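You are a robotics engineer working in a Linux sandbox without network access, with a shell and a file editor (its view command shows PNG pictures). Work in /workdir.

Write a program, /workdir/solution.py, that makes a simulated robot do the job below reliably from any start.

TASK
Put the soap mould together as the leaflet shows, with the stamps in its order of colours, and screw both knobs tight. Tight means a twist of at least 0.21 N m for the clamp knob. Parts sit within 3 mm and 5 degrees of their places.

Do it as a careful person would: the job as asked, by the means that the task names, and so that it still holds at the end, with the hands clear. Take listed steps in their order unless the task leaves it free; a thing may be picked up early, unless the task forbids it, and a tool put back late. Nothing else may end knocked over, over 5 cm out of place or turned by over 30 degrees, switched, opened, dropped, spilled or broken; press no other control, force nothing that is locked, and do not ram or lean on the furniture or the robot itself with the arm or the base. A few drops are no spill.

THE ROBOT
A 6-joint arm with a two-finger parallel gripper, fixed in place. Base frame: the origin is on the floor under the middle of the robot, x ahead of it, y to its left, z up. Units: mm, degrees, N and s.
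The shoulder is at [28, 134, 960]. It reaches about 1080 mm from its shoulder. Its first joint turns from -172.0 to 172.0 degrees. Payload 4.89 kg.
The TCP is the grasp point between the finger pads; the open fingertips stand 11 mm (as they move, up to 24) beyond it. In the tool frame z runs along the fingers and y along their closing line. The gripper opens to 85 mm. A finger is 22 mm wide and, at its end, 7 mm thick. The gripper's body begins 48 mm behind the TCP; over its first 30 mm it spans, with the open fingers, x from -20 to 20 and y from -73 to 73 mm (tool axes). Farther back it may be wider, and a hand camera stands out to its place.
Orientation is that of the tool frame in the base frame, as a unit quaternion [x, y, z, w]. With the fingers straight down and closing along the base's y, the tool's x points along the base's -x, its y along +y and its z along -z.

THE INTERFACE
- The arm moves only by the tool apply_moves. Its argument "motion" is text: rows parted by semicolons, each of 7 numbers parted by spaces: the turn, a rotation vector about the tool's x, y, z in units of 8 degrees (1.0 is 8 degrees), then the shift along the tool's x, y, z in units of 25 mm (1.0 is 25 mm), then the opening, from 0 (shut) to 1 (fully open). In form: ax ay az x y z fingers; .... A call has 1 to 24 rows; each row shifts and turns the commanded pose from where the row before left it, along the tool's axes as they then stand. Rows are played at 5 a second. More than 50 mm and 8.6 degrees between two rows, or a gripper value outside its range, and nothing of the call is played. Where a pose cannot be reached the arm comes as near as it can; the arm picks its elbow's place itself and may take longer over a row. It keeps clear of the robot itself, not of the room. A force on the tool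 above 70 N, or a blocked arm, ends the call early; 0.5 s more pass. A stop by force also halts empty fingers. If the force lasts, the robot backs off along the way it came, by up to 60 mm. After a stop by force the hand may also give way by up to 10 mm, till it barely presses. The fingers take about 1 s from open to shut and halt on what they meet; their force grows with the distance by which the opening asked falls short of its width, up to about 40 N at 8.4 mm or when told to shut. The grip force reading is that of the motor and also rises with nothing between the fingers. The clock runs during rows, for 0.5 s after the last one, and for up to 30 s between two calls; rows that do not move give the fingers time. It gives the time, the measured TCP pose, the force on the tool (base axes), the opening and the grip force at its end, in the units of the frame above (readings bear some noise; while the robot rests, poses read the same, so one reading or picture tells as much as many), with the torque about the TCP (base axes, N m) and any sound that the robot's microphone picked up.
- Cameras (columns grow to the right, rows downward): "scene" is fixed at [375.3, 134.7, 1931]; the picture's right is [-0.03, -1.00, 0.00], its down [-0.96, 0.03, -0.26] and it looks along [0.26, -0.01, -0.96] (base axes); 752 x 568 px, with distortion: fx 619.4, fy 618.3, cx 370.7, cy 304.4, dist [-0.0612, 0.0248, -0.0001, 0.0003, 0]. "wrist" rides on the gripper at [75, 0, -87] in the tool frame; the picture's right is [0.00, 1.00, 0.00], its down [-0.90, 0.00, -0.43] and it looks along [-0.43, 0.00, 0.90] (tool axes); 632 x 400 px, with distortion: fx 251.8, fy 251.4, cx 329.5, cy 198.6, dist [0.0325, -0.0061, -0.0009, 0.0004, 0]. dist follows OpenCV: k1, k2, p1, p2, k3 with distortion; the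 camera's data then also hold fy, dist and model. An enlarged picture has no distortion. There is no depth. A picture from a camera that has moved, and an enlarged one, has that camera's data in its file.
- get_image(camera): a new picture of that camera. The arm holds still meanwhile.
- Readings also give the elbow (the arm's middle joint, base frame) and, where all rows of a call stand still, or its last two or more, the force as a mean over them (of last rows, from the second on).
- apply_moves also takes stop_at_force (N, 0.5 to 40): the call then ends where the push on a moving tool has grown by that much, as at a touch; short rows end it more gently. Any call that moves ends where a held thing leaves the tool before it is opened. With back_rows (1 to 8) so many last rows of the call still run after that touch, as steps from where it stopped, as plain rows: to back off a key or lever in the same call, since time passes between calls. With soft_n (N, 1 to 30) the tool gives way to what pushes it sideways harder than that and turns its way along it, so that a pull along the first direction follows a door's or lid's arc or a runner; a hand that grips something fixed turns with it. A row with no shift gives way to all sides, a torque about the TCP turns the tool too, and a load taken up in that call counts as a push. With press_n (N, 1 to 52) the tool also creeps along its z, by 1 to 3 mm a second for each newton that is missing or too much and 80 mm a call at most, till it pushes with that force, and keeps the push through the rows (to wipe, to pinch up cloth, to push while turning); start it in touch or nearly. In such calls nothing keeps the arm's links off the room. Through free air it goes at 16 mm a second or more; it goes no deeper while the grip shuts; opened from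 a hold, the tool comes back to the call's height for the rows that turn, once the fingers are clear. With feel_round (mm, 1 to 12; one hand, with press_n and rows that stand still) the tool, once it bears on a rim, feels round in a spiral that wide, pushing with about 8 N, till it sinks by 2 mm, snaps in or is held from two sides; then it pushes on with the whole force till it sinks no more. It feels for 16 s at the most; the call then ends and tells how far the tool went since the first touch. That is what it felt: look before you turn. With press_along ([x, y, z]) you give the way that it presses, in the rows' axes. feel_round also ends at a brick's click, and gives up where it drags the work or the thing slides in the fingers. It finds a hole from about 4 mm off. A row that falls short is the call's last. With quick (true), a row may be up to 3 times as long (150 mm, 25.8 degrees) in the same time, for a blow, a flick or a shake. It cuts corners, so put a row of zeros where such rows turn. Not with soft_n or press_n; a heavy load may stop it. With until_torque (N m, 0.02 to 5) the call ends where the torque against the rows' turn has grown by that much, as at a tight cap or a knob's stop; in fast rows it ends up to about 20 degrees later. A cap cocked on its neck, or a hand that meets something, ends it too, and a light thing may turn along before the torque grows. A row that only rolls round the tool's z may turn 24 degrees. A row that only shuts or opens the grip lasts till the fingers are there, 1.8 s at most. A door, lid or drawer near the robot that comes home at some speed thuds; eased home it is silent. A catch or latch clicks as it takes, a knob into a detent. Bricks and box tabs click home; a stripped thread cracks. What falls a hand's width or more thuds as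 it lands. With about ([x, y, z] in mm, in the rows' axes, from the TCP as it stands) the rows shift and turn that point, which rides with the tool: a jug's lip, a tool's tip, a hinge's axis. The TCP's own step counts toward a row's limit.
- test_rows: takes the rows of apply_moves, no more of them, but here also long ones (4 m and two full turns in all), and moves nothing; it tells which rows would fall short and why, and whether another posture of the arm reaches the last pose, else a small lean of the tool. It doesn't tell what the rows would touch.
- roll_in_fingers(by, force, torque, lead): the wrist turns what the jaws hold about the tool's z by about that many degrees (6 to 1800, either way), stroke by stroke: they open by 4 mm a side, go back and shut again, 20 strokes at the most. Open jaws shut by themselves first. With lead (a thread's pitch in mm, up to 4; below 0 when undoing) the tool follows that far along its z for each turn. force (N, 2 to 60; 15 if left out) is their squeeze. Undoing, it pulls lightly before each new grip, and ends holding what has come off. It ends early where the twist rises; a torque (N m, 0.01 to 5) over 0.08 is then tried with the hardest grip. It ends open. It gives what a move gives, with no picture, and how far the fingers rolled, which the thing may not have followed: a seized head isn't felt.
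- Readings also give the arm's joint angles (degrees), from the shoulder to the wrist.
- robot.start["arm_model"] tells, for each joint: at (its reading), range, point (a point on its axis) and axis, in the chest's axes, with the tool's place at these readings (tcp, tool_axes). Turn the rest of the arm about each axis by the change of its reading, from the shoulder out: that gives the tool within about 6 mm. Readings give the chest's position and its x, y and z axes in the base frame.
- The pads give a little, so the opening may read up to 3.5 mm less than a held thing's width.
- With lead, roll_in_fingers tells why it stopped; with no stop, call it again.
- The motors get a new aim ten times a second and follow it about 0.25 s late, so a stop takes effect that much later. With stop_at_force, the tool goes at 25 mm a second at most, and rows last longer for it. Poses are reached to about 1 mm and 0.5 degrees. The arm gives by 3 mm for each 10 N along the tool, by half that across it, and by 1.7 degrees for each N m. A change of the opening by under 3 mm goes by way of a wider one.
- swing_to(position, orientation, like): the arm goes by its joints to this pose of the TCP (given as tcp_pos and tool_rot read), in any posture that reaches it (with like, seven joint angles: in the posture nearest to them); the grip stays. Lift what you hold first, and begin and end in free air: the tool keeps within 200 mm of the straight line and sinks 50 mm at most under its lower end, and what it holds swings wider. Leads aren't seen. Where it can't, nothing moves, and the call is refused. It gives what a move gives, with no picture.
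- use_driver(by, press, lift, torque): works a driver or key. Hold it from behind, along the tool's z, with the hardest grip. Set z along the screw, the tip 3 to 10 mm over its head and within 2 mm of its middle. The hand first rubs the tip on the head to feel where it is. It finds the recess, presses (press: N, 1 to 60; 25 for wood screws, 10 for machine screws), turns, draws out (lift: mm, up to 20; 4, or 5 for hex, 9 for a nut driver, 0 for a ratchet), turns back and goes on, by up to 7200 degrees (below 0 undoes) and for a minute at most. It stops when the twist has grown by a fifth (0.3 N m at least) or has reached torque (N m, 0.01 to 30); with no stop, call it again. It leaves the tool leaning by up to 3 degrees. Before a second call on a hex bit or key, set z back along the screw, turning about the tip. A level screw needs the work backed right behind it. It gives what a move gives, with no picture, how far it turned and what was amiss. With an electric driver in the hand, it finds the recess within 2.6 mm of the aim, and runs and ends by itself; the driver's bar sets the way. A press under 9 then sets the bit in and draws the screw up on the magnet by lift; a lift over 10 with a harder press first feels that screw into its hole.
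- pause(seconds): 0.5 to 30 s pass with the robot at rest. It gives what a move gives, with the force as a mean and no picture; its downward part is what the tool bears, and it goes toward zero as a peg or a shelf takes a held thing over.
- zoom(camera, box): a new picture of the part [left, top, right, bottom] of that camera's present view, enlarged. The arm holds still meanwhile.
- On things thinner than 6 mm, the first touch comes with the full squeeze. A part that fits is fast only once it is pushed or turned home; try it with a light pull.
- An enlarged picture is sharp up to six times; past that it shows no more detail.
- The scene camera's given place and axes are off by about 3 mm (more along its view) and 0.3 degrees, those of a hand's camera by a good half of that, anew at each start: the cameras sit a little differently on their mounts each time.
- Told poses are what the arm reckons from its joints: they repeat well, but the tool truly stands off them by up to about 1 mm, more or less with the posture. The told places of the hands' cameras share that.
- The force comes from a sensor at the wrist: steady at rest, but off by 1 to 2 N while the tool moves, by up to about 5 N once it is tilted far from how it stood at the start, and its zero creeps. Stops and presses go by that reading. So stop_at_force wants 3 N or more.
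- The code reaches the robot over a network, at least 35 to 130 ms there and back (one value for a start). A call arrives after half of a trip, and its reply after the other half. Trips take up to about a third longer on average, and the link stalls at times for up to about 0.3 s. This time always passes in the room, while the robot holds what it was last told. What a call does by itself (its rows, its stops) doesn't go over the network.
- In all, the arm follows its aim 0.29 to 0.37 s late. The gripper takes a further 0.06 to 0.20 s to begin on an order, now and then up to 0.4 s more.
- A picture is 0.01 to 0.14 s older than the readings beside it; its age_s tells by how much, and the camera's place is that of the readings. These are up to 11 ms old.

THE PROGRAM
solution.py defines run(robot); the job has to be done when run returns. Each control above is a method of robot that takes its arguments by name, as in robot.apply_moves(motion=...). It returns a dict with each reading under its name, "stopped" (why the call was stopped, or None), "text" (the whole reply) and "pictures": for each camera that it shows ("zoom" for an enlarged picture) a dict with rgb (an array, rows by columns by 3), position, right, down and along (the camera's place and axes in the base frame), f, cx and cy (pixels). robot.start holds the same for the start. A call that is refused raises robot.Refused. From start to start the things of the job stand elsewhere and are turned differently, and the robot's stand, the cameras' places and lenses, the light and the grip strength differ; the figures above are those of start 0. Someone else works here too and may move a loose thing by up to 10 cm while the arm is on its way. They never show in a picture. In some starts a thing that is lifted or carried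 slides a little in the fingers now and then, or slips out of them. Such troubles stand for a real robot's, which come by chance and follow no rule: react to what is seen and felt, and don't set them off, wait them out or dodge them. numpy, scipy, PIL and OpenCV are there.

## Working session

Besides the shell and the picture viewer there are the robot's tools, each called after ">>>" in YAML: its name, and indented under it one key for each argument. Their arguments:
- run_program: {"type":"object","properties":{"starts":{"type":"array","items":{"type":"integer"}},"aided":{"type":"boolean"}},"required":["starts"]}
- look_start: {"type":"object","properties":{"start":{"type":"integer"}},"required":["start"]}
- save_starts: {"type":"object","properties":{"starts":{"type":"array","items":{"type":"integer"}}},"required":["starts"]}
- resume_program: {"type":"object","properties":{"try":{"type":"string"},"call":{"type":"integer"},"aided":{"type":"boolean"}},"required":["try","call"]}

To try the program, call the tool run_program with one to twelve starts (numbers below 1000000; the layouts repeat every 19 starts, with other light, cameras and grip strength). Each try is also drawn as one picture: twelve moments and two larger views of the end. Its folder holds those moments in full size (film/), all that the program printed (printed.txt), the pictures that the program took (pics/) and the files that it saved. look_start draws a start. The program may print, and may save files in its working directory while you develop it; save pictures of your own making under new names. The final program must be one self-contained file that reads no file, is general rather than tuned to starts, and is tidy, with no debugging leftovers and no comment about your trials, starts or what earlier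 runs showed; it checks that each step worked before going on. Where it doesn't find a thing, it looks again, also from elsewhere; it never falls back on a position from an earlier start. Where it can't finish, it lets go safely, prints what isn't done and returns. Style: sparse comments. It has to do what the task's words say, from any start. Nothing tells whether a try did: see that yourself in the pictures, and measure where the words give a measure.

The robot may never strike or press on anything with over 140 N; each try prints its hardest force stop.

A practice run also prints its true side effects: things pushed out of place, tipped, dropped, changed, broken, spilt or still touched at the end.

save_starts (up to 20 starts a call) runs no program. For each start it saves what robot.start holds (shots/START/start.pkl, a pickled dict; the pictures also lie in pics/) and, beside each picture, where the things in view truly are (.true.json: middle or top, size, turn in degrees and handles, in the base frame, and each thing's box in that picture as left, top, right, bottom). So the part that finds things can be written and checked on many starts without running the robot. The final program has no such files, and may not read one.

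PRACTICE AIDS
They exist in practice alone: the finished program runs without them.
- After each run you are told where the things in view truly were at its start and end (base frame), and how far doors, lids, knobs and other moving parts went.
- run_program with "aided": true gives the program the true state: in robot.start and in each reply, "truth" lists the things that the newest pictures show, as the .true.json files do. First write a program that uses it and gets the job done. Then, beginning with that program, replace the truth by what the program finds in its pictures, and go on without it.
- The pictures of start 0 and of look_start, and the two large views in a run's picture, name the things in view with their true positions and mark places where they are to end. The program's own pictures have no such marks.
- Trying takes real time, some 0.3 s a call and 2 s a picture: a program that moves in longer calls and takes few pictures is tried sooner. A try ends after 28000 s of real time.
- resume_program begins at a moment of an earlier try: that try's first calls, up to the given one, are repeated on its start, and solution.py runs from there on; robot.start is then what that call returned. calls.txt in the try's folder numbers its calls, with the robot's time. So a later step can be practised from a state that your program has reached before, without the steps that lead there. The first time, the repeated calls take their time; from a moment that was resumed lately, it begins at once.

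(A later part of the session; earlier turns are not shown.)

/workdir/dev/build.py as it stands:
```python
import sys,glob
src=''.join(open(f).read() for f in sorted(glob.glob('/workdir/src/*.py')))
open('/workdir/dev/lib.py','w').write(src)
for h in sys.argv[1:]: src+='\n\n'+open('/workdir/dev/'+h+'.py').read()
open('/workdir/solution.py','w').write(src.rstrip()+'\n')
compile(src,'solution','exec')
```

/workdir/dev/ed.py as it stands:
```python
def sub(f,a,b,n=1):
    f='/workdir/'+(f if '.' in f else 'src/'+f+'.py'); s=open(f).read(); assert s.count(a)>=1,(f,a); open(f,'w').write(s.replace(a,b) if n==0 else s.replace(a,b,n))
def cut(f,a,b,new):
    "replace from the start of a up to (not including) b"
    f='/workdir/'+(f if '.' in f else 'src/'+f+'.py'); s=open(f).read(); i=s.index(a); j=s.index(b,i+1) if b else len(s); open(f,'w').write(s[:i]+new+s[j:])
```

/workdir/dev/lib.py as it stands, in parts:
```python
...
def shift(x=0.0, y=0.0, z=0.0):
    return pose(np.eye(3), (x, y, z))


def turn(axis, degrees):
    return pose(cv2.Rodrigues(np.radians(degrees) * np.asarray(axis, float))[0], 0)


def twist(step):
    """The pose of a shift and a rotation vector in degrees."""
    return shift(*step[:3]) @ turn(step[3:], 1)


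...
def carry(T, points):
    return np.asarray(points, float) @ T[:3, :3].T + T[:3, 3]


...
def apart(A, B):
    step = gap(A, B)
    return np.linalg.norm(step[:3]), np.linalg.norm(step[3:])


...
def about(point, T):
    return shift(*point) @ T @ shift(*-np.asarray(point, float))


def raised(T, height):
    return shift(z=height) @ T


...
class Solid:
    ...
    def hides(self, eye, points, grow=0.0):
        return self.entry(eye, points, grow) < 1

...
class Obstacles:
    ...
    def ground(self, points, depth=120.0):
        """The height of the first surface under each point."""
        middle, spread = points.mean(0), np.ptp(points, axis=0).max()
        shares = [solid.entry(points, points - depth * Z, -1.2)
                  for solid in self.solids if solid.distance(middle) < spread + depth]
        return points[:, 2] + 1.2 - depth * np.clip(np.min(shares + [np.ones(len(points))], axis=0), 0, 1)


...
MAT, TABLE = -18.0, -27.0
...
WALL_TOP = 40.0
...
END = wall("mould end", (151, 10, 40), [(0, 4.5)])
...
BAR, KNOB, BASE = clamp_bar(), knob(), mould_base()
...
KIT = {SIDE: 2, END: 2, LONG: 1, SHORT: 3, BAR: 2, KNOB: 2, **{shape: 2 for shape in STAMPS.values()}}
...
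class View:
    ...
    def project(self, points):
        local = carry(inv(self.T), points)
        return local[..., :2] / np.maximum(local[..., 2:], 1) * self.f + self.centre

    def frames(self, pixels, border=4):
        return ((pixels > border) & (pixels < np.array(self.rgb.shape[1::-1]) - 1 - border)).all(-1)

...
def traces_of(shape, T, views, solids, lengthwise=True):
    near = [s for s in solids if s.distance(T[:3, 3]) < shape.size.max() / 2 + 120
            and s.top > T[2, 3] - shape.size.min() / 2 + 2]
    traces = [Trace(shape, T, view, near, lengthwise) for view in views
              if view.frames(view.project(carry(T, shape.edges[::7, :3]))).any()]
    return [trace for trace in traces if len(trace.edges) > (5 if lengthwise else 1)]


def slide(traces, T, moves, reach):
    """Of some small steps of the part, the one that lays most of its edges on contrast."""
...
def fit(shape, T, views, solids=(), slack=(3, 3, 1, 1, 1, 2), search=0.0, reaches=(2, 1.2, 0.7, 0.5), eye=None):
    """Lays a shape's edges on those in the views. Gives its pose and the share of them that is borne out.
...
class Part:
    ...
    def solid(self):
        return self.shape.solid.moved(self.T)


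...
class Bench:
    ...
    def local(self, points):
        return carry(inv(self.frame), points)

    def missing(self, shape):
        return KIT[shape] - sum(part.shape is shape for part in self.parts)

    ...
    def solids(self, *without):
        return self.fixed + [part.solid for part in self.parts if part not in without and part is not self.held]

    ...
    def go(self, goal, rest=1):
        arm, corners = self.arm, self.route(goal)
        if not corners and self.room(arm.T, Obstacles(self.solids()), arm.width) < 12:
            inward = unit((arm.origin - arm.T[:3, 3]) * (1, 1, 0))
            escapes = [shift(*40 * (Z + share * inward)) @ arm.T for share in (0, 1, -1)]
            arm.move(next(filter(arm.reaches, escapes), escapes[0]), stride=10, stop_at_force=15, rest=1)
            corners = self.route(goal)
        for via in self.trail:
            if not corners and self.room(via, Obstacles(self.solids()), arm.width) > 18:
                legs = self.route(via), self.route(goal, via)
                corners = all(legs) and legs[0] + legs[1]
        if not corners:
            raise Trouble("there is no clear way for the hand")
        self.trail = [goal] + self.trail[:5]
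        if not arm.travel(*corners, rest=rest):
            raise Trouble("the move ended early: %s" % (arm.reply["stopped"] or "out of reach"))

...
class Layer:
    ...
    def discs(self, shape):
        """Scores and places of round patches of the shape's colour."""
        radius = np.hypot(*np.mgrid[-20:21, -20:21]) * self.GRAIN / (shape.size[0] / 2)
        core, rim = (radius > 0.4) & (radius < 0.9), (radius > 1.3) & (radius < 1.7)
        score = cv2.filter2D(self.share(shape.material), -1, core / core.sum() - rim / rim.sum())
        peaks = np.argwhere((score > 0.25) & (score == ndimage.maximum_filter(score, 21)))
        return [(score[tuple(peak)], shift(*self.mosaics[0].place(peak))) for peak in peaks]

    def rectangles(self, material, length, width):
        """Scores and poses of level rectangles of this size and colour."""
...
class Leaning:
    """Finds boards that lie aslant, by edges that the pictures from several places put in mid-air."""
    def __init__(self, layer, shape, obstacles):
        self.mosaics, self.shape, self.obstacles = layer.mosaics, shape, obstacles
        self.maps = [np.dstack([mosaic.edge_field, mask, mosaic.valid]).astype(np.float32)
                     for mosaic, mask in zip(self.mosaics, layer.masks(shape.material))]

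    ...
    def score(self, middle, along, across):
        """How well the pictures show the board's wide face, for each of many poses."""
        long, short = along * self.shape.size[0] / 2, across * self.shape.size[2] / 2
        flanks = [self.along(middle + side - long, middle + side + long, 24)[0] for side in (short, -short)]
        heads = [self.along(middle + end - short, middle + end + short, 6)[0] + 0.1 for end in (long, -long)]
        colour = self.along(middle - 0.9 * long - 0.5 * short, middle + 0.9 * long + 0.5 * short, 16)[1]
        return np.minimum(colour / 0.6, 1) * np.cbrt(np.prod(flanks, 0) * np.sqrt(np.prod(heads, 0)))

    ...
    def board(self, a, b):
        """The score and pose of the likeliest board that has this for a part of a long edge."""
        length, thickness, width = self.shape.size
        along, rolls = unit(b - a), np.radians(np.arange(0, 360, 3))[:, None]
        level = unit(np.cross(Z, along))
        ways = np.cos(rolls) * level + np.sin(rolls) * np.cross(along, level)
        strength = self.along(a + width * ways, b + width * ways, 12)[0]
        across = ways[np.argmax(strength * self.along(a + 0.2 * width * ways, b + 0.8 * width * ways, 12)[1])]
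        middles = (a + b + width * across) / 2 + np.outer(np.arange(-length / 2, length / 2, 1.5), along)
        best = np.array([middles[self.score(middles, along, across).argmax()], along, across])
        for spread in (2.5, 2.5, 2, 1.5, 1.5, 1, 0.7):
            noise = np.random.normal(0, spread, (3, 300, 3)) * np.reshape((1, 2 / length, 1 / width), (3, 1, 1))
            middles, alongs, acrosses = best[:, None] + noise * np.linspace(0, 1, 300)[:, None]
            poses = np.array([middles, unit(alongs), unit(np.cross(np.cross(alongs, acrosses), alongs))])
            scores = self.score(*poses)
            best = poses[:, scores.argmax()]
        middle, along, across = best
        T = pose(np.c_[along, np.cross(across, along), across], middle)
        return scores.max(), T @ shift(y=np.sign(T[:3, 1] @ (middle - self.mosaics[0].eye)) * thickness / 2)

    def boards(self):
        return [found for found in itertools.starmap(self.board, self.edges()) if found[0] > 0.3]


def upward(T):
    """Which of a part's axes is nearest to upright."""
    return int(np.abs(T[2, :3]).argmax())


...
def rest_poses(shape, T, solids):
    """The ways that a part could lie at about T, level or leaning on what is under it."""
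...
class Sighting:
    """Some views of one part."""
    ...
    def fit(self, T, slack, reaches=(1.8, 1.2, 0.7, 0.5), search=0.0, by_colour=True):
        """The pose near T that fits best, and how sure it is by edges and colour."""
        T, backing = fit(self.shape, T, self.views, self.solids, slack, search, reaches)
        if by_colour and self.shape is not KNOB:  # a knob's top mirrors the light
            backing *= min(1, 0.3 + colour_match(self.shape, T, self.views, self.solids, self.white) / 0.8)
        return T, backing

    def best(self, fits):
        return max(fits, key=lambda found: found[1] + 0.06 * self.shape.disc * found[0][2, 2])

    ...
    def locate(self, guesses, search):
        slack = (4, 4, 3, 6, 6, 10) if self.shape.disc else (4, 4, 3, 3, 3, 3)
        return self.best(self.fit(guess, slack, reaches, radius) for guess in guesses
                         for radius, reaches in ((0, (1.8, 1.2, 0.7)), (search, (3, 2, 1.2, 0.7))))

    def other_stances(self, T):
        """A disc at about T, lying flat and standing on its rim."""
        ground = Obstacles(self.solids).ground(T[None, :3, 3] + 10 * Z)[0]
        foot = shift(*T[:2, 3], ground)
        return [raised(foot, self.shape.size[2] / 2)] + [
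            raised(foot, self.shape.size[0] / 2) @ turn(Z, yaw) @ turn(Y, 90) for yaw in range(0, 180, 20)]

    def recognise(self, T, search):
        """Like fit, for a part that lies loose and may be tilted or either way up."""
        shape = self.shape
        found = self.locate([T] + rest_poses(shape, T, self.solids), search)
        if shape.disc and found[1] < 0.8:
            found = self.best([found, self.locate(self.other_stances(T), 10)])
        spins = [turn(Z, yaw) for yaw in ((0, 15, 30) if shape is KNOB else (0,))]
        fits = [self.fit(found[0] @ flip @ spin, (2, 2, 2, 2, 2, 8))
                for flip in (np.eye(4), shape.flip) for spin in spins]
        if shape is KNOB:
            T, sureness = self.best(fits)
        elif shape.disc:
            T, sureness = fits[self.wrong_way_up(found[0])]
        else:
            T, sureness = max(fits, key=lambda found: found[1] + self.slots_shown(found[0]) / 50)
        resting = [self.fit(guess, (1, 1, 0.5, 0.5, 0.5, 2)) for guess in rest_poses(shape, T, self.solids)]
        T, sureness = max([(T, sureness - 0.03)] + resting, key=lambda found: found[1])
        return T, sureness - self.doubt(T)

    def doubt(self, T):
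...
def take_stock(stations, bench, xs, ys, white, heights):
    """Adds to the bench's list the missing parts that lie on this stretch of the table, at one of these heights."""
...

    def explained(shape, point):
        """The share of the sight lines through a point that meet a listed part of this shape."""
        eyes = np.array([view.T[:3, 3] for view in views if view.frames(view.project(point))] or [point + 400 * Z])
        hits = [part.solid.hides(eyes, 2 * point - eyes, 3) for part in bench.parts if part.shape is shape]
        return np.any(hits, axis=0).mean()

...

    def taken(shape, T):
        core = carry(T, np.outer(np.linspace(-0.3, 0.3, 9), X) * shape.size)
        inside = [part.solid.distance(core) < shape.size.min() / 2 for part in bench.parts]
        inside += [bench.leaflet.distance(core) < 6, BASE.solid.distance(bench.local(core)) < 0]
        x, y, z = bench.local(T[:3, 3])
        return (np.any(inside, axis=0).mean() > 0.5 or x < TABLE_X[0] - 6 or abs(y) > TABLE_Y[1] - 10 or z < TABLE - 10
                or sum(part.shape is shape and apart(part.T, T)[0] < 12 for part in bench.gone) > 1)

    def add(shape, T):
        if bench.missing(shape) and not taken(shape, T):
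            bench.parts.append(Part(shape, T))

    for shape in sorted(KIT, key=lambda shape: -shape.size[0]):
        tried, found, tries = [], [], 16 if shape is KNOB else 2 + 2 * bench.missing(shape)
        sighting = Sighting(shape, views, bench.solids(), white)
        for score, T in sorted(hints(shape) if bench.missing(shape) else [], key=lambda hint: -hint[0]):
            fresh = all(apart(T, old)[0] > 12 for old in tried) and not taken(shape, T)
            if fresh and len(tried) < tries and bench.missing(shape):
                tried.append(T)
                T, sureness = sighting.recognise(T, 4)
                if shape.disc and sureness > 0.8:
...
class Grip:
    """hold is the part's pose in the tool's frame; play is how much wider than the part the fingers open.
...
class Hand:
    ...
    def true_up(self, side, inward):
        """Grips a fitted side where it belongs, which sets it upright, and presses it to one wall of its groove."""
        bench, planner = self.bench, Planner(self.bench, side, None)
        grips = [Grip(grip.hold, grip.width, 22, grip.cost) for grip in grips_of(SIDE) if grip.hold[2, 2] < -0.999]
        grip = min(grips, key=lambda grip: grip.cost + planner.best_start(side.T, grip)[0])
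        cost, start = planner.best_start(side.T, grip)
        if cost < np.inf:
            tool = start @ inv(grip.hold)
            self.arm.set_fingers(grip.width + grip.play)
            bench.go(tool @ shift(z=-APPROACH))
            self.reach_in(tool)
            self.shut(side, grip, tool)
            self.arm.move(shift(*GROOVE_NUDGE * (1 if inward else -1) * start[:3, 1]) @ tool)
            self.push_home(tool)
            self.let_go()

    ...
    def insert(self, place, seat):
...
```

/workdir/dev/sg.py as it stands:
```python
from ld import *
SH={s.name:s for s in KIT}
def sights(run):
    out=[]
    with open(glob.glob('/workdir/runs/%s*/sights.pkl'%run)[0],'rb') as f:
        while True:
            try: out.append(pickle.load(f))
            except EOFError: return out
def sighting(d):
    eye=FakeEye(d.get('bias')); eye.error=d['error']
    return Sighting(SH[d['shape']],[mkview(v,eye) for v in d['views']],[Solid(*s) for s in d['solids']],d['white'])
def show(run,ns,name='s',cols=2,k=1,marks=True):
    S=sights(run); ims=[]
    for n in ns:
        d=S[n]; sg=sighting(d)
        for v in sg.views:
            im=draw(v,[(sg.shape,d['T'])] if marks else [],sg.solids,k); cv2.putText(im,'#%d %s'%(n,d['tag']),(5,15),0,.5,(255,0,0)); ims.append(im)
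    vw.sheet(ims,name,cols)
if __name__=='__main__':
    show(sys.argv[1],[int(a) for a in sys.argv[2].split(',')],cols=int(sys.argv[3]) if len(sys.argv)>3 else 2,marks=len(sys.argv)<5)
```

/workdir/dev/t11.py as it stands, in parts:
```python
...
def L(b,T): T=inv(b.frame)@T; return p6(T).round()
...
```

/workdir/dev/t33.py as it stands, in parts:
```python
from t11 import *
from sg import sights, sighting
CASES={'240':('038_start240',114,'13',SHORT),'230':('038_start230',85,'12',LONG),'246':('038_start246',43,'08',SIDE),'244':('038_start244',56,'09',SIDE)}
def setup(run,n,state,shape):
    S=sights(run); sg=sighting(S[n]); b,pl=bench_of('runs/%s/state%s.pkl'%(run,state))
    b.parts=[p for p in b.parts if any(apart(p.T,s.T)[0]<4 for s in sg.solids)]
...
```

```bash
cd /workdir && cp -r src src_ctx11 && cat > /tmp/e.py <<'EOF'
import sys; sys.path.insert(0,'/workdir/dev')
from ed import *
# --- H: leaning boards
sub('f_find','''        self.mosaics, self.shape, self.obstacles = layer.mosaics, shape, obstacles
''','''        self.mosaics, self.obstacles = layer.mosaics, obstacles
        self.size, self.stance = (shape.size[0], *sorted(shape.size[1:])), turn(X, 90 * (shape is BAR))
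''')
sub('f_find','long, short = along * self.shape.size[0] / 2, across * self.shape.size[2] / 2','long, short = along * self.size[0] / 2, across * self.size[2] / 2')
sub('f_find','length, thickness, width = self.shape.size\n','length, thickness, width = self.size\n')
sub('f_find','''        return scores.max(), T @ shift(y=np.sign(T[:3, 1] @ (middle - self.mosaics[0].eye)) * thickness / 2)
''','''        behind = np.sign(T[:3, 1] @ (middle - self.mosaics[0].eye)) * thickness / 2
        return scores.max(), T @ shift(y=behind) @ self.stance
''')
cut('f_find','    def explained(shape, point):','    def taken(shape, T):','''    def explained(shape, T):
        """The share of the sight lines through a part at T that meet a listed part of the same material."""
        alike, shares = [part.solid for part in bench.parts if part.shape.material == shape.material], []
        for point in carry(T, np.outer([0] if shape.disc else np.linspace(-0.4, 0.4, 5), X) * shape.size):
            eyes = np.array([view.T[:3, 3] for view in views if view.frames(view.project(point))] or [point + 400 * Z])
            shares.append(np.any([solid.hides(eyes, 2 * point - eyes, 3) for solid in alike], axis=0).mean())
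        return np.mean(shares)

    def level_hints(shape):
        if shape.disc:
            return [(score - explained(shape, T), T)
                    for z in {15 * round((z + 6) / 15) for z in heights} for score, T in layer(z).discs(shape)]
        return [(score, T @ shift(z=-shape.size[up] / 2) @ turn(X, 90 * (2 - up)))
                for up in (2, 1) for z in {5 * round((z + shape.size[up]) / 5) for z in heights}
                for score, T in layer(z).rectangles(shape.material, shape.size[0], shape.size[3 - up])]

    def other_hints(shape):
        last_seen = [(0.6, part.T) for part in bench.gone if part.shape is shape][-2:]
        return last_seen + ([] if shape.disc else Leaning(layer(10), shape, Obstacles(bench.solids())).boards())

''')
cut('f_find','    for shape in sorted(KIT, key=lambda shape: -shape.size[0]):',None,'''    def weighed(shape, hints):
        """Closer looks at the likeliest hints, each with its merit."""
        sighting, tried = Sighting(shape, views, bench.solids(), white), []
        tries = 16 if shape is KNOB else 2 + 2 * bench.missing(shape)
        hints = [(score - np.interp(explained(shape, T), (0.5, 0.9), (0, 0.4)), T) for score, T in hints]
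        for score, T in sorted(hints, key=lambda hint: -hint[0]):
            fresh = all(apart(T, old)[0] > 12 for old in tried) and not taken(shape, T)
            if fresh and len(tried) < tries and bench.missing(shape):
                tried.append(T)
                T, sureness = sighting.recognise(T, 4)
                if shape.disc and sureness > 0.8:
                    add(shape, T)
                elif sureness > 0.5:
                    yield score + sureness, T

    for shape in sorted(KIT, key=lambda shape: -shape.size[0]):
        found = []
        for hints, enough in ((level_hints, 1.5), (other_hints, 1.05)):
            if bench.missing(shape):
                found += weighed(shape, hints(shape))
            for merit, T in sorted(found, key=lambda pair: -pair[0]):
                if merit > enough:
                    add(shape, T)
''')
# --- E, G
cut('f_find','    def other_stances(self, T):','        if shape is KNOB:\n            T, sureness = self.best(fits)','''    def other_stances(self, T):
        """A disc at about T, lying flat and standing on its rim; a standing board, leaning either way."""
        size, up = self.shape.size, upward(T)
        if not self.shape.disc:
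            foot = T[:3, 3] - size[up] / 2 * Z
            return [about(foot, turn(T[:3, 2 * (up == 0)], lean)) @ T for lean in (-6, -3, 3, 6)]
        foot = shift(*T[:2, 3], Obstacles(self.solids).ground(T[None, :3, 3] + 10 * Z)[0])
        return [raised(foot, size[2] / 2)] + [
            raised(foot, size[0] / 2) @ turn(Z, yaw) @ turn(Y, 90) for yaw in range(0, 180, 20)]

    def slid_along(self, T):
        """A board at T, moved along its length to where the edges across it fit best."""
        traces = traces_of(self.shape, T, self.views, self.solids, lengthwise=False)
        return T @ twist(slide(traces, T, np.outer(np.arange(-16, 16.1, 0.5), np.eye(6)[0]), 18))

    def recognise(self, T, search):
        """Like fit, for a part that lies loose and may be tilted or either way up."""
        shape = self.shape
        found = self.locate([T] + rest_poses(shape, T, self.solids), search)
        if found[1] < 0.8:
            found = self.best([found, self.locate(self.other_stances(T), 10 if shape.disc else search)])
        spins = [turn(Z, yaw) for yaw in ((0, 15, 30) if shape is KNOB else (0,))]
        guesses = [found[0] @ flip @ spin for flip in (np.eye(4), shape.flip) for spin in spins]
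        guesses += [] if shape.disc else [self.slid_along(guess) for guess in guesses]
        fits = [self.fit(guess, (2, 2, 2, 2, 2, 8)) for guess in guesses]
''')
# --- F
sub('e_bench','''escapes = [shift(*40 * (Z + share * inward)) @ arm.T for share in (0, 1, -1)]''','''escapes = [shift(*40 * (Z + share * inward)) @ arm.T for share in (0, 1, -1)] + self.trail[:1]''')
# --- D
sub('h_job','Grip(grip.hold, grip.width, 22, grip.cost)','Grip(grip.hold, grip.width, 30, grip.cost)')
EOF
python /tmp/e.py && python dev/build.py log && cat dev/t32.py && cat dev/t11.py && cat dev/t4.py
```

```text
import re,glob,numpy as np
rows=[]
def vec(s): return np.array([float(v) for v in s.split()])
for f in sorted(glob.glob('runs/03[48]_*/log.txt')+glob.glob('runs/039_*/log.txt')):
    pl=tip=push=None
    for l in open(f):
        m=re.search(r'PLACE (\d+)',l)
        if m: pl=int(m[1])
        m=re.search(r'tip (\w+) F \[(.*?)\]',l)
        if m:
            tip=vec(m[2])
            if m[1]=='False': print(f[5:17],pl,'TIP FALSE',tip)
        m=re.search(r'push (\w+) \[(.*?)\] F \[(.*?)\]',l)
        if m:
            push=vec(m[2]),vec(m[3])
            if m[1]=='False' and pl>7 and pl<16: print(f[5:17],pl,'PUSH FALSE',*push)
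        m=re.search(r' drop \[(.*?)\]',l)
        if m and m[1]: rows.append((f[5:17],pl,tip,push,vec(m[1])[0]))
np.set_printoptions(precision=1,suppress=True)
print(len(rows))
for r in rows:
    d=r[3][1]-r[2]
    if r[4]>1.2 or np.abs(d[:2]).max()>1.8: print(r[0],r[1],'tip',r[2],'off',r[3][0],'dF',d,'drop',r[4])
for name,ps in (('ends',(10,11)),('long',(12,)),('shorts',(13,14,15))):
    a=np.array([np.r_[r[3][0],r[3][1]-r[2]] for r in rows if r[1] in ps and r[4]<1.2]); print(name,len(a),a.mean(0).round(2).tolist(),a.std(0).round(2).tolist())
from ld import *
SH={s.name:s for s in KIT}
def bench_of(path):
    d=pickle.load(open(path,'rb')); arm=Arm.__new__(Arm); arm.origin=d['origin']; arm.opening=arm.width=48
    b=Bench(arm); b.leaflet=Solid(*d['leaflet']); b.set_mould(d['mould'])
    for n,T,f,t in d['parts']: p=Part(SH[n],T); p.fitted=f; b.parts.append(p)
    return b,places(d['order'])[d['done']]
def L(b,T): T=inv(b.frame)@T; return p6(T).round()
def chain(b,p,pl):
    for k in range(6):
        t=time.time(); m=Planner(b,p,pl).next_move()
        if not m: print('  NONE',round(time.time()-t)); return
        print('  ','F' if m.final else 'stage','c%.1f'%m.cost,'hold',m.grip.hold[:3,3].round(),'play',m.grip.play,'sh',m.grip.shallow,'tool',L(b,m.start@inv(m.grip.hold))[3:],'->',L(b,m.end@inv(m.grip.hold))[3:],'part',L(b,m.end),round(time.time()-t),'s')
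        p.T=m.end
        if m.final: return
if __name__=='__main__':
  for st in ('021_start49/state13','021_start49/state15','021_start49/state12','021_start46/state14'):
    b,pl=bench_of('runs/%s.pkl'%st); p=[p for p in b.parts if p.shape is pl.shape and not p.fitted][0]; print(st,pl.shape.name); chain(b,p,pl)
    p.T=b.frame@shift(-170,240,MAT+2)@turn(Z,20)@turn(X,90); print(' flat'); chain(b,p,pl)
from ld import *
import lib
W=pickle.load(open('dev/leaf.pkl','rb'))
lib.DEBUG='-v' in sys.argv
for s in [int(a) for a in sys.argv[1:] if a!='-v']:
    o,d=surv(s); F=o['F']; t=time.time()
    b=Bench(None); b.set_mould(o['M']); b.set_leaflet(W[s][0])
    take_stock(d["survey"],b,(-290,330),(-665,665),W[s][1],(MAT,TABLE))
    errs=[]
    for tr in o['truth']:
        p=min(b.parts,key=lambda p:np.linalg.norm(p.T[:3,3]-tr['centre'])); e=p.T[:3,3]-tr['centre']
        tilt=angle(p.T[:3,2],Z); errs.append((e,tilt,tr,p))
    m=np.median([e[0] for e in errs],axis=0)
    print(s,round(time.time()-t),'s missing',[(sh.name,b.missing(sh)) for sh in KIT if b.missing(sh)],'bias',m,[(tr['name'],(e-m).round(1).tolist(),round(tilt),tr['tilt']) for e,tilt,tr,p in errs if np.abs(e-m).max()>2 or min(abs(tilt-tr['tilt']),abs(180-tilt-tr['tilt']))>3 or (tilt>100 and p.shape not in (SIDE,END))],flush=True)
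    pickle.dump([(p.shape.name,p.T) for p in b.parts],open('dev/stock%d.pkl'%s,'wb'))
```

```bash
cd /workdir && cat > /tmp/e.py <<'EOF'
import sys; sys.path.insert(0,'/workdir/dev')
from ed import *
sub('f_find','''            return [(score - explained(shape, T), T)
                    for z in {15 * round((z + 6) / 15) for z in heights} for score, T in layer(z).discs(shape)]
''','''            return [hint for z in {15 * round((z + 6) / 15) for z in heights} for hint in layer(z).discs(shape)]
''')
sub('f_find','''        hints = [(score - np.interp(explained(shape, T), (0.5, 0.9), (0, 0.4)), T) for score, T in hints]
''','''        discount = ((0, 1), (0, 1)) if shape.disc else ((0.5, 0.9), (0, 0.4))
        hints = [(score - np.interp(explained(shape, T), *discount), T) for score, T in hints]
''')
EOF
python /tmp/e.py && python dev/build.py log && ./py dev/t32.py | tail -22
cat > dev/t34.py <<'EOF'
from t33 import *
import lib
CASES.update({'232':('038_start232',None,None,END)})
def go(run,n,state,shape):
    b,sg,st=setup(run,n,state,shape)
    rec=Sighting.recognise
    def r2(s,T,k):
        r=rec(s,T,k); print('   hint',s.shape.name,L(b,T),'->',L(b,r[0]),round(r[1],2)); return r
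    Sighting.recognise=r2; k=len(b.parts); t=time.time()
    if len(st)==3:
        x,y,_=b.local(st[1][0].T[:3,3])+(150,0,0); xs,ys=(max(x-260,-330),x+260),(y-270,y+270)
    else: xs,ys=(-330,400),(-665,665)
    print(run,n,len(st),'missing',[(s.name,b.missing(s)) for s in KIT if b.missing(s)])
    take_stock(st,b,xs,ys,sg.white,(MAT,TABLE,0,12,WALL_TOP)); Sighting.recognise=rec
    print('added',[(p.shape.name,L(b,p.T)) for p in b.parts[k:]],round(time.time()-t),'s')
if __name__=='__main__':
  for k in sys.argv[1:]: go(*CASES[k])
EOF
./py dev/t34.py 240 230 246 244
```

```text
038_start232 9 PUSH FALSE [-0.3 -0.3  5.8] [ 0.5 -0.4  1.6]
038_start237 15 PUSH FALSE [0.4 0.1 2.4] [-1.7  0.4 10. ]
038_start240 14 PUSH FALSE [0.7 0.2 6.4] [ 0.3 -0.6  0.9]
038_start241 15 PUSH FALSE [ 0.2 -0.4  2.2] [-1.6 -0.2 12.4]
123
038_start232 10 tip [ 0.5 -0.4 -0.3] off [-0.1  0.2 -1.2] dF [0.6 0.3 2.9] drop 11.1
038_start237 13 tip [0.2 0.2 0.2] off [-0.9  0.9 -1.4] dF [-3.1 -1.   3.4] drop 7.2
038_start237 14 tip [-0.3 -0.1  0.9] off [ 1.5 -0.2 -1.4] dF [3.  0.7 0.9] drop 4.8
038_start237 14 tip [ 0.3  0.  -0.2] off [-1.2 -0.3 -1.9] dF [-3.8  0.   2.3] drop 7.2
038_start237 14 tip [ 0.1  0.3 -0.3] off [ 1.4 -0.3 -1.1] dF [3.9 0.5 2.9] drop 4.0
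038_start237 15 tip [0.3 0.5 0.7] off [0.1 0.6 1.1] dF [-1.2 -0.6  7.1] drop 10.0
038_start240 14 tip [ 0.5 -0.8 -0.5] off [-0.3 -0.5 -0.9] dF [-3.9 -0.9  2.9] drop 7.2
ends 42 [0.04, 0.09, -2.34, 0.21, 0.03, 0.04] [0.39, 0.37, 0.42, 0.46, 0.59, 0.89]
long 20 [0.08, 0.16, -2.53, 0.22, 0.01, 0.14] [0.39, 0.31, 0.46, 0.47, 0.35, 0.31]
shorts 54 [0.15, 0.2, -2.39, 0.0, -0.3, 0.01] [0.33, 0.26, 0.41, 0.44, 0.74, 0.44]
038_start240 114 3 missing [('short divider', 1)]
   hint short divider [ 136. -101.   -5.    0.    0.   93.] -> [ 141. -100.   -7. -179.    2.   92.] 0.52
   hint short divider [ 7. 82. 43. 90.  0. -4.] -> [ 6. 82. 43. 85. -1. -4.] 0.55
   hint short divider [  8. 113. -27.  90.   0.  -4.] -> [  8. 113. -16.  90.   0.  -4.] 0.0
   hint short divider [ 97. -75.  60.   0.   0. -87.] -> [ 98. -75.  61. 174.  -0. -87.] 0.33
   hint short divider [  1.  83.  42. -86.  27.   8.] -> [ 2. 83. 42. 94. 27.  9.] 0.92
   hint short divider [ -6.  33.  80. -13.   5.  89.] -> [ -9.  37.  76. -12.   1.  90.] 0.34
   hint short divider [   1.   72.   65. -160.  -27. -171.] -> [  -9.   69.   69. -158.  -27. -171.] 0.34
   hint short divider [ 132.  -84.   18.  -87.  -58. -166.] -> [ 141.  -82.   22.  -88.  -62. -169.] 0.64
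added [('short divider', array([ 2., 83., 42., 94., 27.,  9.]))] 14 s
038_start230 85 3 missing [('long divider', 1)]
   hint long divider [ -29.  182.  -17.   90.    0. -137.] -> [ -29.  181.  -13.  -91.   -0. -136.] 0.43
   hint long divider [ -15.  190.   43.   90.    0. -136.] -> [ -19.  186.   42.   89.   -1. -136.] 0.43
   hint long divider [  -8.  198.   13.   90.    0. -136.] -> [ -22.  184.   19.   88.  -15. -135.] 0.65
   hint long divider [ -39.  170.    3.   90.    0. -137.] -> [ -36.  171.   15.  -92.  -13. -135.] 0.35
   hint long divider [ -22.  184.   22.  -96.  -18. -135.] -> [ -22.  185.   23.   89.  -18. -135.] 0.94
   hint long divider [  -9.  177.   77. -175.  -47. -138.] -> [  -2.  183.   65. -174.  -48. -138.] 0.44
   hint long divider [ -9. 176.  61. 174.  14.  45.] -> [ -9. 176.  65. 176.  14.  45.] 0.16
   hint long divider [131. -79.  14.  98.  58.  -7.] -> [142. -71.  -2.  98.  58.  -5.] 0.75
added [('long divider', array([ -22.,  185.,   23.,   89.,  -18., -135.]))] 17 s
038_start246 43 3 missing [('mould side', 1)]
   hint mould side [73.  5.  2.  0.  0. 90.] -> [ 77.   8.   4. -11.  -0.  90.] 0.41
   hint mould side [-77.  19.  22.   0.   0. -90.] -> [-76.   6.  22.  -5.  -1. -90.] 0.45
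   hint mould side [ 85.   2.   2.   0.   0. -90.] -> [ 89.   2.   4.   9.   0. -90.] 0.45
   hint mould side [134.  -0. -11.  90.   0.  91.] -> [137.  -1. -15. 103.  -0.  91.] 0.96
added [('mould side', array([137.,  -1., -15., 103.,  -0.,  91.]))] 12 s
038_start244 56 3 missing [('mould side', 1)]
   hint mould side [-117. -106.    4.   90.    0.  -90.] -> [-113. -104.   -1.  -61.   -0.  -90.] 0.91
   hint mould side [-84.  -9.   2.   0.   0. -90.] -> [-84. -11.  -3.  -2.  -2. -90.] 0.48
   hint mould side [-92.  -8.  32.   0.   0.  90.] -> [-91.  -8.  31.  -5.   0.  90.] 0.37
   hint mould side [-114. -106.  -11.   90.    0.  -90.] -> [-113. -105.   -2.  -59.    0.  -90.] 0.94
added [('mould side', array([-113., -104.,   -1.,  -61.,   -0.,  -90.]))] 15 s
```

```bash
cd /workdir && awk '/PLACE 12/,/PLACE 15/' runs/038_start237/log.txt | cut -c1-170 | head -60; echo; awk '/PLACE 13/,/PLACE 15/' runs/038_start240/log.txt | cut -c1-170 | head -50; grep -h DROP runs/038_start237/log.txt runs/038_start240/log.txt
```

```text
 495  692.2 PLACE 12 long divider
 500  698.8   inspect#81 long divider [-60.  302.2   2.4   0.4  -0.1  -0. ] [ 0.1  0.3 -0.1] 0.96
 500  698.8   plan final c0.4 play 14 tool [-32.1 302.   30.8 179.6   0.1 180. ] -> [  -0.    28.    48.4 -180.     0.   -90. ]
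 503  702.6   pick#82 [-0.2 -0.2  0.2 -0.1  0.   0. ] 0.97
 514  716.0   hold#83 [ 0.1 -0.2  0.1  0.1  0.   0.1] 0.97 w 3.9 
 517  722.0   hold#84 [-0.   0.1  0.  -0.2  0.  -0.1] 0.96 w 3.9 
 521  729.2   hold#85 [-0.  -0.2  0.1  0.6 -0.   0. ] 0.96 w 3.9 
 521  729.2   tip True F [0.2 0.2 0.7] M [-0.01, -0.02, -0.02]
 522  732.8   push True [-0.4  0.4 -2.6] F [2.  0.1 0.7] w 3.9
 529  742.5   drop [0.]
 531  742.5   advance#86 [ 0.3  0.2  0.4 -0.5 -0.   0. ] 0.96
 531  742.5 PLACE 13 short divider
 535  747.9   inspect#87 short divider [-60.3 341.5   1.6   0.4  -0.2  -0. ] [-0.2  0.4 -0.8] 0.96
 535  747.9   plan final c3.1 play 14 tool [-44.4 341.3  30.  179.6   0.2 180. ] -> [ 16.   -0.   48.4 180.    0.  180. ]
 538  752.8   pick#88 [ 0.  -0.4  0.3 -0.  -0.3  0. ] 0.94
 549  766.2   hold#89 [ 0.1 -0.1 -0.3 -0.1 -0.1  0.1] 0.93 w 3.9 
 552  770.8   hold#90 [-0.  0. -0. -0. -0. -0.] 0.86 w 3.9 
 556  777.8   hold#91 [-0.   0.1  0.  -0.   0.  -0.2] 0.90 w 3.9 
 556  777.8   tip True F [0.2 0.2 0.2] M [-0.08, 0.05, 0.05]
 557  781.4   push True [-0.9  0.9 -1.4] F [-2.9 -0.8  3.6] w 3.9
 562  786.2      apply_moves {'stopped': "stopped in row 4: the force on the tool changed by as much as was asked; the commanded pose now lies on the row's line, as far a
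 564  789.9   drop [7.2]
 566  789.9   advance#92 [-1.5  0.7  0.2 -0.3 -0.1  0.4] 0.94
 570  794.5   inspect#93 short divider [-1.2  0.6 27.  -0.1 -0.5  0.4] [ 0.2 -0.1 -0.4] 0.93
 570  794.5   plan final c4.5 play 14 tool [  32.5    0.9   55.7 -179.9    0.5 -179.6] -> [ 34.   -0.   48.4 180.    0.  180. ]
 573  798.3   pick#94 [-0.5  0.1 -0.  -0.   0.   0. ] 0.86
 581  807.2   hold#95 [-0.1 -0.1 -0.1 -0.  -0.1  0.1] 0.91 w 3.9 
 584  810.1   hold#96 [-0. -0. -0.  0. -0. -0.] 0.91 w 3.9 
 588  817.2   hold#97 [ 0.  0.  0. -0.  0. -0.] 0.91 w 3.9 
 588  817.2   tip True F [-0.2  0.1  0.4] M [-0.01, -0.03, 0.0]
 589  820.9   push True [ 0.3  0.1 -2.3] F [-0.2 -0.4  0.7] w 3.9
 594  825.9      apply_moves {'stopped': "stopped in row 5: the force on the tool changed by as much as was asked; the commanded pose now lies on the row's line, as far a
 596  829.8   drop [0.3]
 598  829.8   advance#98 [ 0.   0.3  0.3 -0.2 -0.1 -0.1] 0.85
 598  829.8 PLACE 14 short divider
 602  835.7   inspect#99 short divider [-60.2 380.1   2.2   0.1  -0.1   0. ] [-0.  -0.1 -0.1] 0.97
 602  835.7   plan final c3.1 play 14 tool [ -44.3  380.1   30.6  179.9    0.1 -180. ] -> [ 16.   60.   48.4 180.    0.  180. ]
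 605  840.4   pick#100 [-0.  -0.   0.2 -0.  -0.1 -0. ] 0.94
 613  849.2   hold#101 [ 0.1 -0.   0.1 -0.   0.1  0. ] 0.93 w 3.9 
 616  854.1   hold#102 [-0. -0.  0. -0.  0.  0.] 0.93 w 3.9 
 620  861.3   hold#103 [ 0. -0.  0. -0.  0. -0.] 0.89 w 3.9 
 620  861.3   tip True F [-0.3 -0.1  0.9] M [0.01, -0.04, 0.02]
 621  865.1   push True [ 1.5 -0.2 -1.4] F [2.7 0.6 1.8] w 3.9
 626  870.0      apply_moves {'stopped': "stopped in row 5: the force on the tool changed by as much as was asked; the commanded pose now lies on the row's line, as far a
 628  873.8   drop [4.8]
 630  873.8   advance#104 [-0.4  0.2  0.2 -0.1  0.6  0.3] 0.90
 634  878.5   inspect#105 short divider [ 2.2 60.3 24.7 -0.7  3.6  0.2] [ 2.7  0.  -0.3] 0.93
 634  878.5   plan final c4.4 play 14 tool [  20.    60.7   52.  -179.3   -3.6 -179.8] -> [ 16.   60.   48.4 180.    0.  180. ]
 637  882.6   pick#106 [-0.2 -0.1  0.   0.  -0.  -0. ] 0.93
 648  896.1   hold#107 [-0.2 -0.1  0.  -0.   0.   0. ] 0.85 w 3.9 
 651  898.5   hold#108 [-0.2 -0.  -0.5 -0.  -0.2  0. ] 0.93 w 3.9 
 655  905.6   hold#109 [-0.1  0.  -0.5 -0.  -0.2  0. ] 0.93 w 3.9 
 655  905.6   tip True F [ 0.3  0.  -0.2] M [0.01, 0.05, 0.02]
 656  909.1   push True [-1.2 -0.3 -1.9] F [-3.5  0.   2.1] w 3.9
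 661  914.5      apply_moves {'stopped': "stopped in row 4: the force on the tool changed by as much as was asked; the commanded pose now lies on the row's line, as far a
 663  918.1   drop [7.2]
 665  918.1   advance#110 [-1.6  0.2  0.5 -0.1 -1.2 -0.3] 0.94
 669  922.8   inspect#111 short divider [-1.5 60.  25.7 -0.3 -3.5 -0.3] [ 0.1 -0.2 -2. ] 0.93
 669  922.8   plan final c4.6 play 14 tool [  30.7   59.9   56.1 -179.7    3.5  179.7] -> [ 34.   60.   48.4 180.    0.  180. ]
 672  927.0   pick#112 [-0.   0.4  0.  -0.  -0.   0. ] 0.86

 684  955.2 PLACE 13 short divider
 688  961.1   inspect#111 short divider [-60.3 341.3   1.9   0.2  -0.2  -0. ] [-0.3 -0.2 -0.3] 0.93
 688  961.1   plan final c3.1 play 14 tool [-44.4 341.2  30.3 179.8   0.2 180. ] -> [ 16.   -0.   48.4 180.    0.  180. ]
 691  965.6   pick#112 [ 0.   0.   0.2  0.  -0.2 -0. ] 0.94
 699  974.9   hold#113 [0.1 0.3 0.1 0.1 0.1 0. ] 0.93 w 4.1 
 700  980.4 DROP short divider 0.6837761000819118 [-20.8 113.2 108.8   0.3  -0.2   0.1]
 702  984.1 TROUBLE dropped on purpose
 719  992.5   stock#114 short divider [ -0.2 -41.3  20.5   0.7  -0.3 -89.9] 0.78
 719  992.5   stock#115 short divider [ 3.6 -3.9 -0.1  0.1  0.1 90.2] -0.03
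 719  992.5   stock#116 short divider [ -7.7 -43.5  56.   -2.4  -0.4  90.2] 0.53
 719  992.5   stock#117 short divider [ -2.6 -15.5  31.4   1.3  -1.2 -90.1] 0.73
 749 1015.6   stock#118 short divider [-62.2 417.   15.    0.6  -0.1   0. ] 0.83
 749 1015.6   stock#119 short divider [ -62.9  374.7   28.8 -177.7    0.5    0.1] 0.61
 749 1015.6   stock#120 short divider [-65.8 366.5  59.8  -1.4  -0.6  -0.3] 0.45
 749 1015.6   stock#121 short divider [-66.5 398.8  62.3  -1.2   1.4   0.6] 0.19
 753 1049.3   inspect#122 short divider [-63.6 376.   29.3  -1.1  -0.1   0. ] [-0.7 -1.3 -0.4] 0.02
 753 1049.3 TROUBLE a short divider is not where it was
 769 1057.7   stock#123 short divider [ -58.2  394.3   57.8   -2.2    0.4 -179.9] 0.20
 769 1057.7   stock#124 short divider [ -84.5  392.9   56.7    3.2    0.2 -180. ] 0.17
 769 1057.7   stock#125 short divider [  97.8  183.2   20.6 -179.7   -0.1   93.1] 0.27
 769 1057.7   stock#126 short divider [ 92.5 197.3  27.8   1.1   4.2 -84.1] 0.24
 799 1084.3   stock#127 short divider [-58.3 415.3  60.3  -0.9   0.3 179.9] 0.34
 799 1084.3   stock#128 short divider [-60.3 417.   33.7   0.4   2.6   0.2] 0.66
 799 1084.3   stock#129 short divider [-58.9 379.8  63.9  -5.8   1.7  -0. ] 0.21
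 799 1084.3   stock#130 short divider [-59.9 381.   30.2  -0.3  -1.1 180. ] 0.49
 803 1121.7   inspect#131 short divider [-60.4 380.3   2.2   0.5  -0.1  -0. ] [-0.3 -0.3  0.1] 0.97
 803 1121.7   plan stage c9.6 play 14 tool [-44.5 376.4  30.  161.5   0.1 180. ] -> [-44.  302.   30.4 180.    0.  180. ]
 806 1144.4   pick#132 [ 0.3  0.1  0.2 -0.2 -0.1 -0. ] 0.93
 816 1156.8   hold#133 [-0.4  0.2 -0.8 -0.  -0.3  0. ] 0.93 w 4.1 
 819 1160.4   hold#134 [-0.   0.  -0.1 -0.   0.  -0. ] 0.93 w 4.1 
 824 1170.4   push True [-0.3  0.   0.4] F [-1.3 -2.1  5.8] w 4.1
 825 1170.4      apply_moves {'stopped': "stopped in row 4: the force on the tool changed by as much as was asked; the commanded pose now lies on the row's line, as far a
 831 1180.0   inspect#135 short divider [-60.  301.8   2.    0.4  -0.1   0.3] [ 0.2 -0.3 -0.3] 0.95
 831 1180.0   plan final c3.1 play 14 tool [ -44.   301.7   30.4  179.6    0.1 -179.7] -> [ 16.   -0.   48.4 180.    0.  180. ]
 834 1184.4   pick#136 [-0.2  0.1  0.1 -0.  -0.1 -0. ] 0.92
 845 1198.3   hold#137 [-0.2  0.3 -0.   0.1  0.   0. ] 0.93 w 4.1 
 848 1203.2   hold#138 [-0.   0.1 -0.  -0.  -0.  -0.1] 0.89 w 4.1 
 852 1211.0   hold#139 [-0.  -0.1 -0.  -0.   0.   0. ] 0.92 w 4.1 
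 852 1211.0   tip True F [ 0.7 -1.3 -0.8] M [0.22, 0.09, 0.05]
 853 1215.0   push True [-0.2  0.6 -1.8] F [-0.  -1.6 -0.7] w 4.1
 860 1224.3   drop [0.1]
 862 1224.3   advance#140 [ 0.   0.3  0.5 -0.1 -0.1  0.1] 0.92
 862 1224.3 PLACE 14 short divider
 866 1230.0   inspect#141 short divider [-59.1 418.6  30.3   2.2   3.8   0.2] [ 1.4  1.5 -3.4] 0.22
 866 1230.0 TROUBLE a short divider is not where it was
 882 1238.5   stock#142 short divider [ 68.9 210.9  61.3   1.2   1.4  92.7] 0.37
 882 1238.5   stock#143 short divider [ 92.6 196.1  29.7   2.   -1.1  93.7] 0.31
 882 1238.5   stock#144 short divider [100.4 188.4  17.    0.2  -4.7  96.3] 0.37
 882 1238.5   stock#145 short divider [118.1 170.    2.2   0.1  -0.   93. ] 0.43
 912 1262.2   stock#146 short divider [-62.6 412.6  21.3 177.7   1.7   0.5] 0.60
 166  223.7 DROP stamp 0.6363943988380839 [-104.1 -114.4   60.7   -1.9   -9.5   14.9]
 345  483.7 DROP mould side 0.8680010131003244 [ 77.9  -1.5 115.4  -0.3  -0.1  89.9]
 439  634.1 DROP mould end 0.5653837662243579 [-30.2  68.8 108.8   0.4  -0.   -0. ]
 700  980.4 DROP short divider 0.6837761000819118 [-20.8 113.2 108.8   0.3  -0.2   0.1]
```

```bash
cd /workdir && ./py dev/t32.py | grep -c "TIP FALSE"; ./py dev/t32.py | grep "TIP FALSE"; grep -n -B6 -A8 "Refused\|too far\|row " runs/038_start241/log.txt | grep -v "stopped in row" | cut -c1-200 | tail -30; cat runs/038_start241/printed.txt | tail -8 | cut -c1-300
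```

```text
0
208- 744 1061.9   plan final c3.1 play 14 tool [ -43.8  301.5   31.1  179.3   -0.1 -179.8] -> [  16.1  -60.    48.4 -180.    -0.2 -180. ]
209- 747 1066.2   pick#116 [-0.1 -0.1 -0.  -0.   0.1  0. ] 0.94
210- 758 1079.4   hold#117 [-0.5  0.1 -0.1 -0.2  0.  -0. ] 0.93 w 4.0 
211- 761 1084.8   hold#118 [ 0.  -0.1  0.   0.1 -0.   0. ] 0.93 w 4.0 
212- 765 1092.1   hold#119 [-0.  -0.1  0.   0.3 -0.  -0. ] 0.93 w 4.0 
213- 765 1092.1   tip True F [-0.9  0.7  2. ] M [-0.09, -0.17, 0.0]
214- 766 1096.2   push True [ 0.3  0.3 -2. ] F [-1.1  1.   2.3] w 4.0
216- 773 1105.1   drop [0.5]
217- 775 1105.1   advance#120 [ 0.   0.1  0.4 -0.1 -0.1  0. ] 0.92
218- 775 1105.1 PLACE 16 clamp bar
219- 785 1123.5   shut mould side [ 0.4  0.1 -0.4 -0.3  0.1 -0.1] F [0.  0.5 2.1] M [-0.01, -0.18, -0.02]
220- 787 1125.7   push True [-0.4 -0.4  0.4] F [2.2 1.  5.2] w 12.0
221- 799 1144.9   shut mould side [-0.1  0.5 -1.  -0.3  0.1 -0. ] F [-0.5  0.9  2.2] M [-0.14, -0.22, -0.01]
222- 801 1147.1   push True [0.5 0.1 0.9] F [-3.7  1.2  8.6] w 12.0
223- 809 1156.6   inspect#121 clamp bar [   0.  -349.5   -6.5   -0.3   -0.2  180. ] [-0.3 -0.2  0.4] 0.97
--
241- 874 1233.0   stock#132 clamp bar [   2.6 -195.5   21.6    8.2    0.1    2.3] 0.27
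242- 880 1245.8   inspect#133 clamp bar [  -0.3 -211.7   -6.5   -0.4    0.3    2.5] [0.2 0.4 0.8] 0.94
243- 880 1245.8   plan final c0.0 play 14 tool [  -0.2 -211.5   16.9 -179.6   -0.3 -177.5] -> [   0.2 -139.    65.7 -180.    -0.2 -180. ]
244- 883 1249.3   pick#134 [ 0.1 -0.2 -0.3 -0.  -0.1 -0.1] 0.95
245- 894 1263.4   hold#135 [-0.  -0.   0.5 -0.1 -0.2  0.2] 0.94 w 36.0 
246- 897 1267.2   hold#136 [-0.  -0.  -0.  -0.1 -0.   0. ] 0.93 w 36.0 
248- 902 1277.0   push True [-0.1 -0.3  0.6] F [-1.8  1.5  8.9] w 36.0
249- 906 1280.2   advance#137 [ 0.1  0.2 -0.3  0.4 -0.1  0. ] 0.94
250- 906 1280.2 PLACE 18 knob
251- 910 1285.1   inspect#138 knob [-123.5 -279.4   -7.8   -0.    -0.     6.4] [ 0.6  0.2 -0.1] 0.88
252- 910 1285.1   plan final c0.0 play 14 tool [-123.5 -279.4    9.8 -180.     0.   141.4] -> [   0.2  139.    78.5 -180.    -0.2 -180. ]
253- 912 1288.0   pick#139 [-0.1 -0.2  0.   0.1  0.1  0. ] 0.84
254- 922 1301.4   hold#140 [ 0.2  0.  -0.1  0.   0.5  0. ] 0.85 w 29.6 
255- 926 1310.2   hold#141 [ 0.1 -0.  -0.1  0.1  0.2 -0. ] 0.87 w 29.6 
{'clamp bar': [None, 0.7858117320368652], 'short divider': [0.6748354559330236], 'stamp': [None, None, None, None, None, None, None, 0.8358868358631086]}
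Trying again: dropped on purpose.
Trying again: the move ended early: stopped in row 8: the held thing left the tool; the commanded pose is now the measured one.
Trying again: row 1 steps farther than a row can; nothing moved.
Trying again: dropped on purpose.
The mould is together and both knobs are tight.
```

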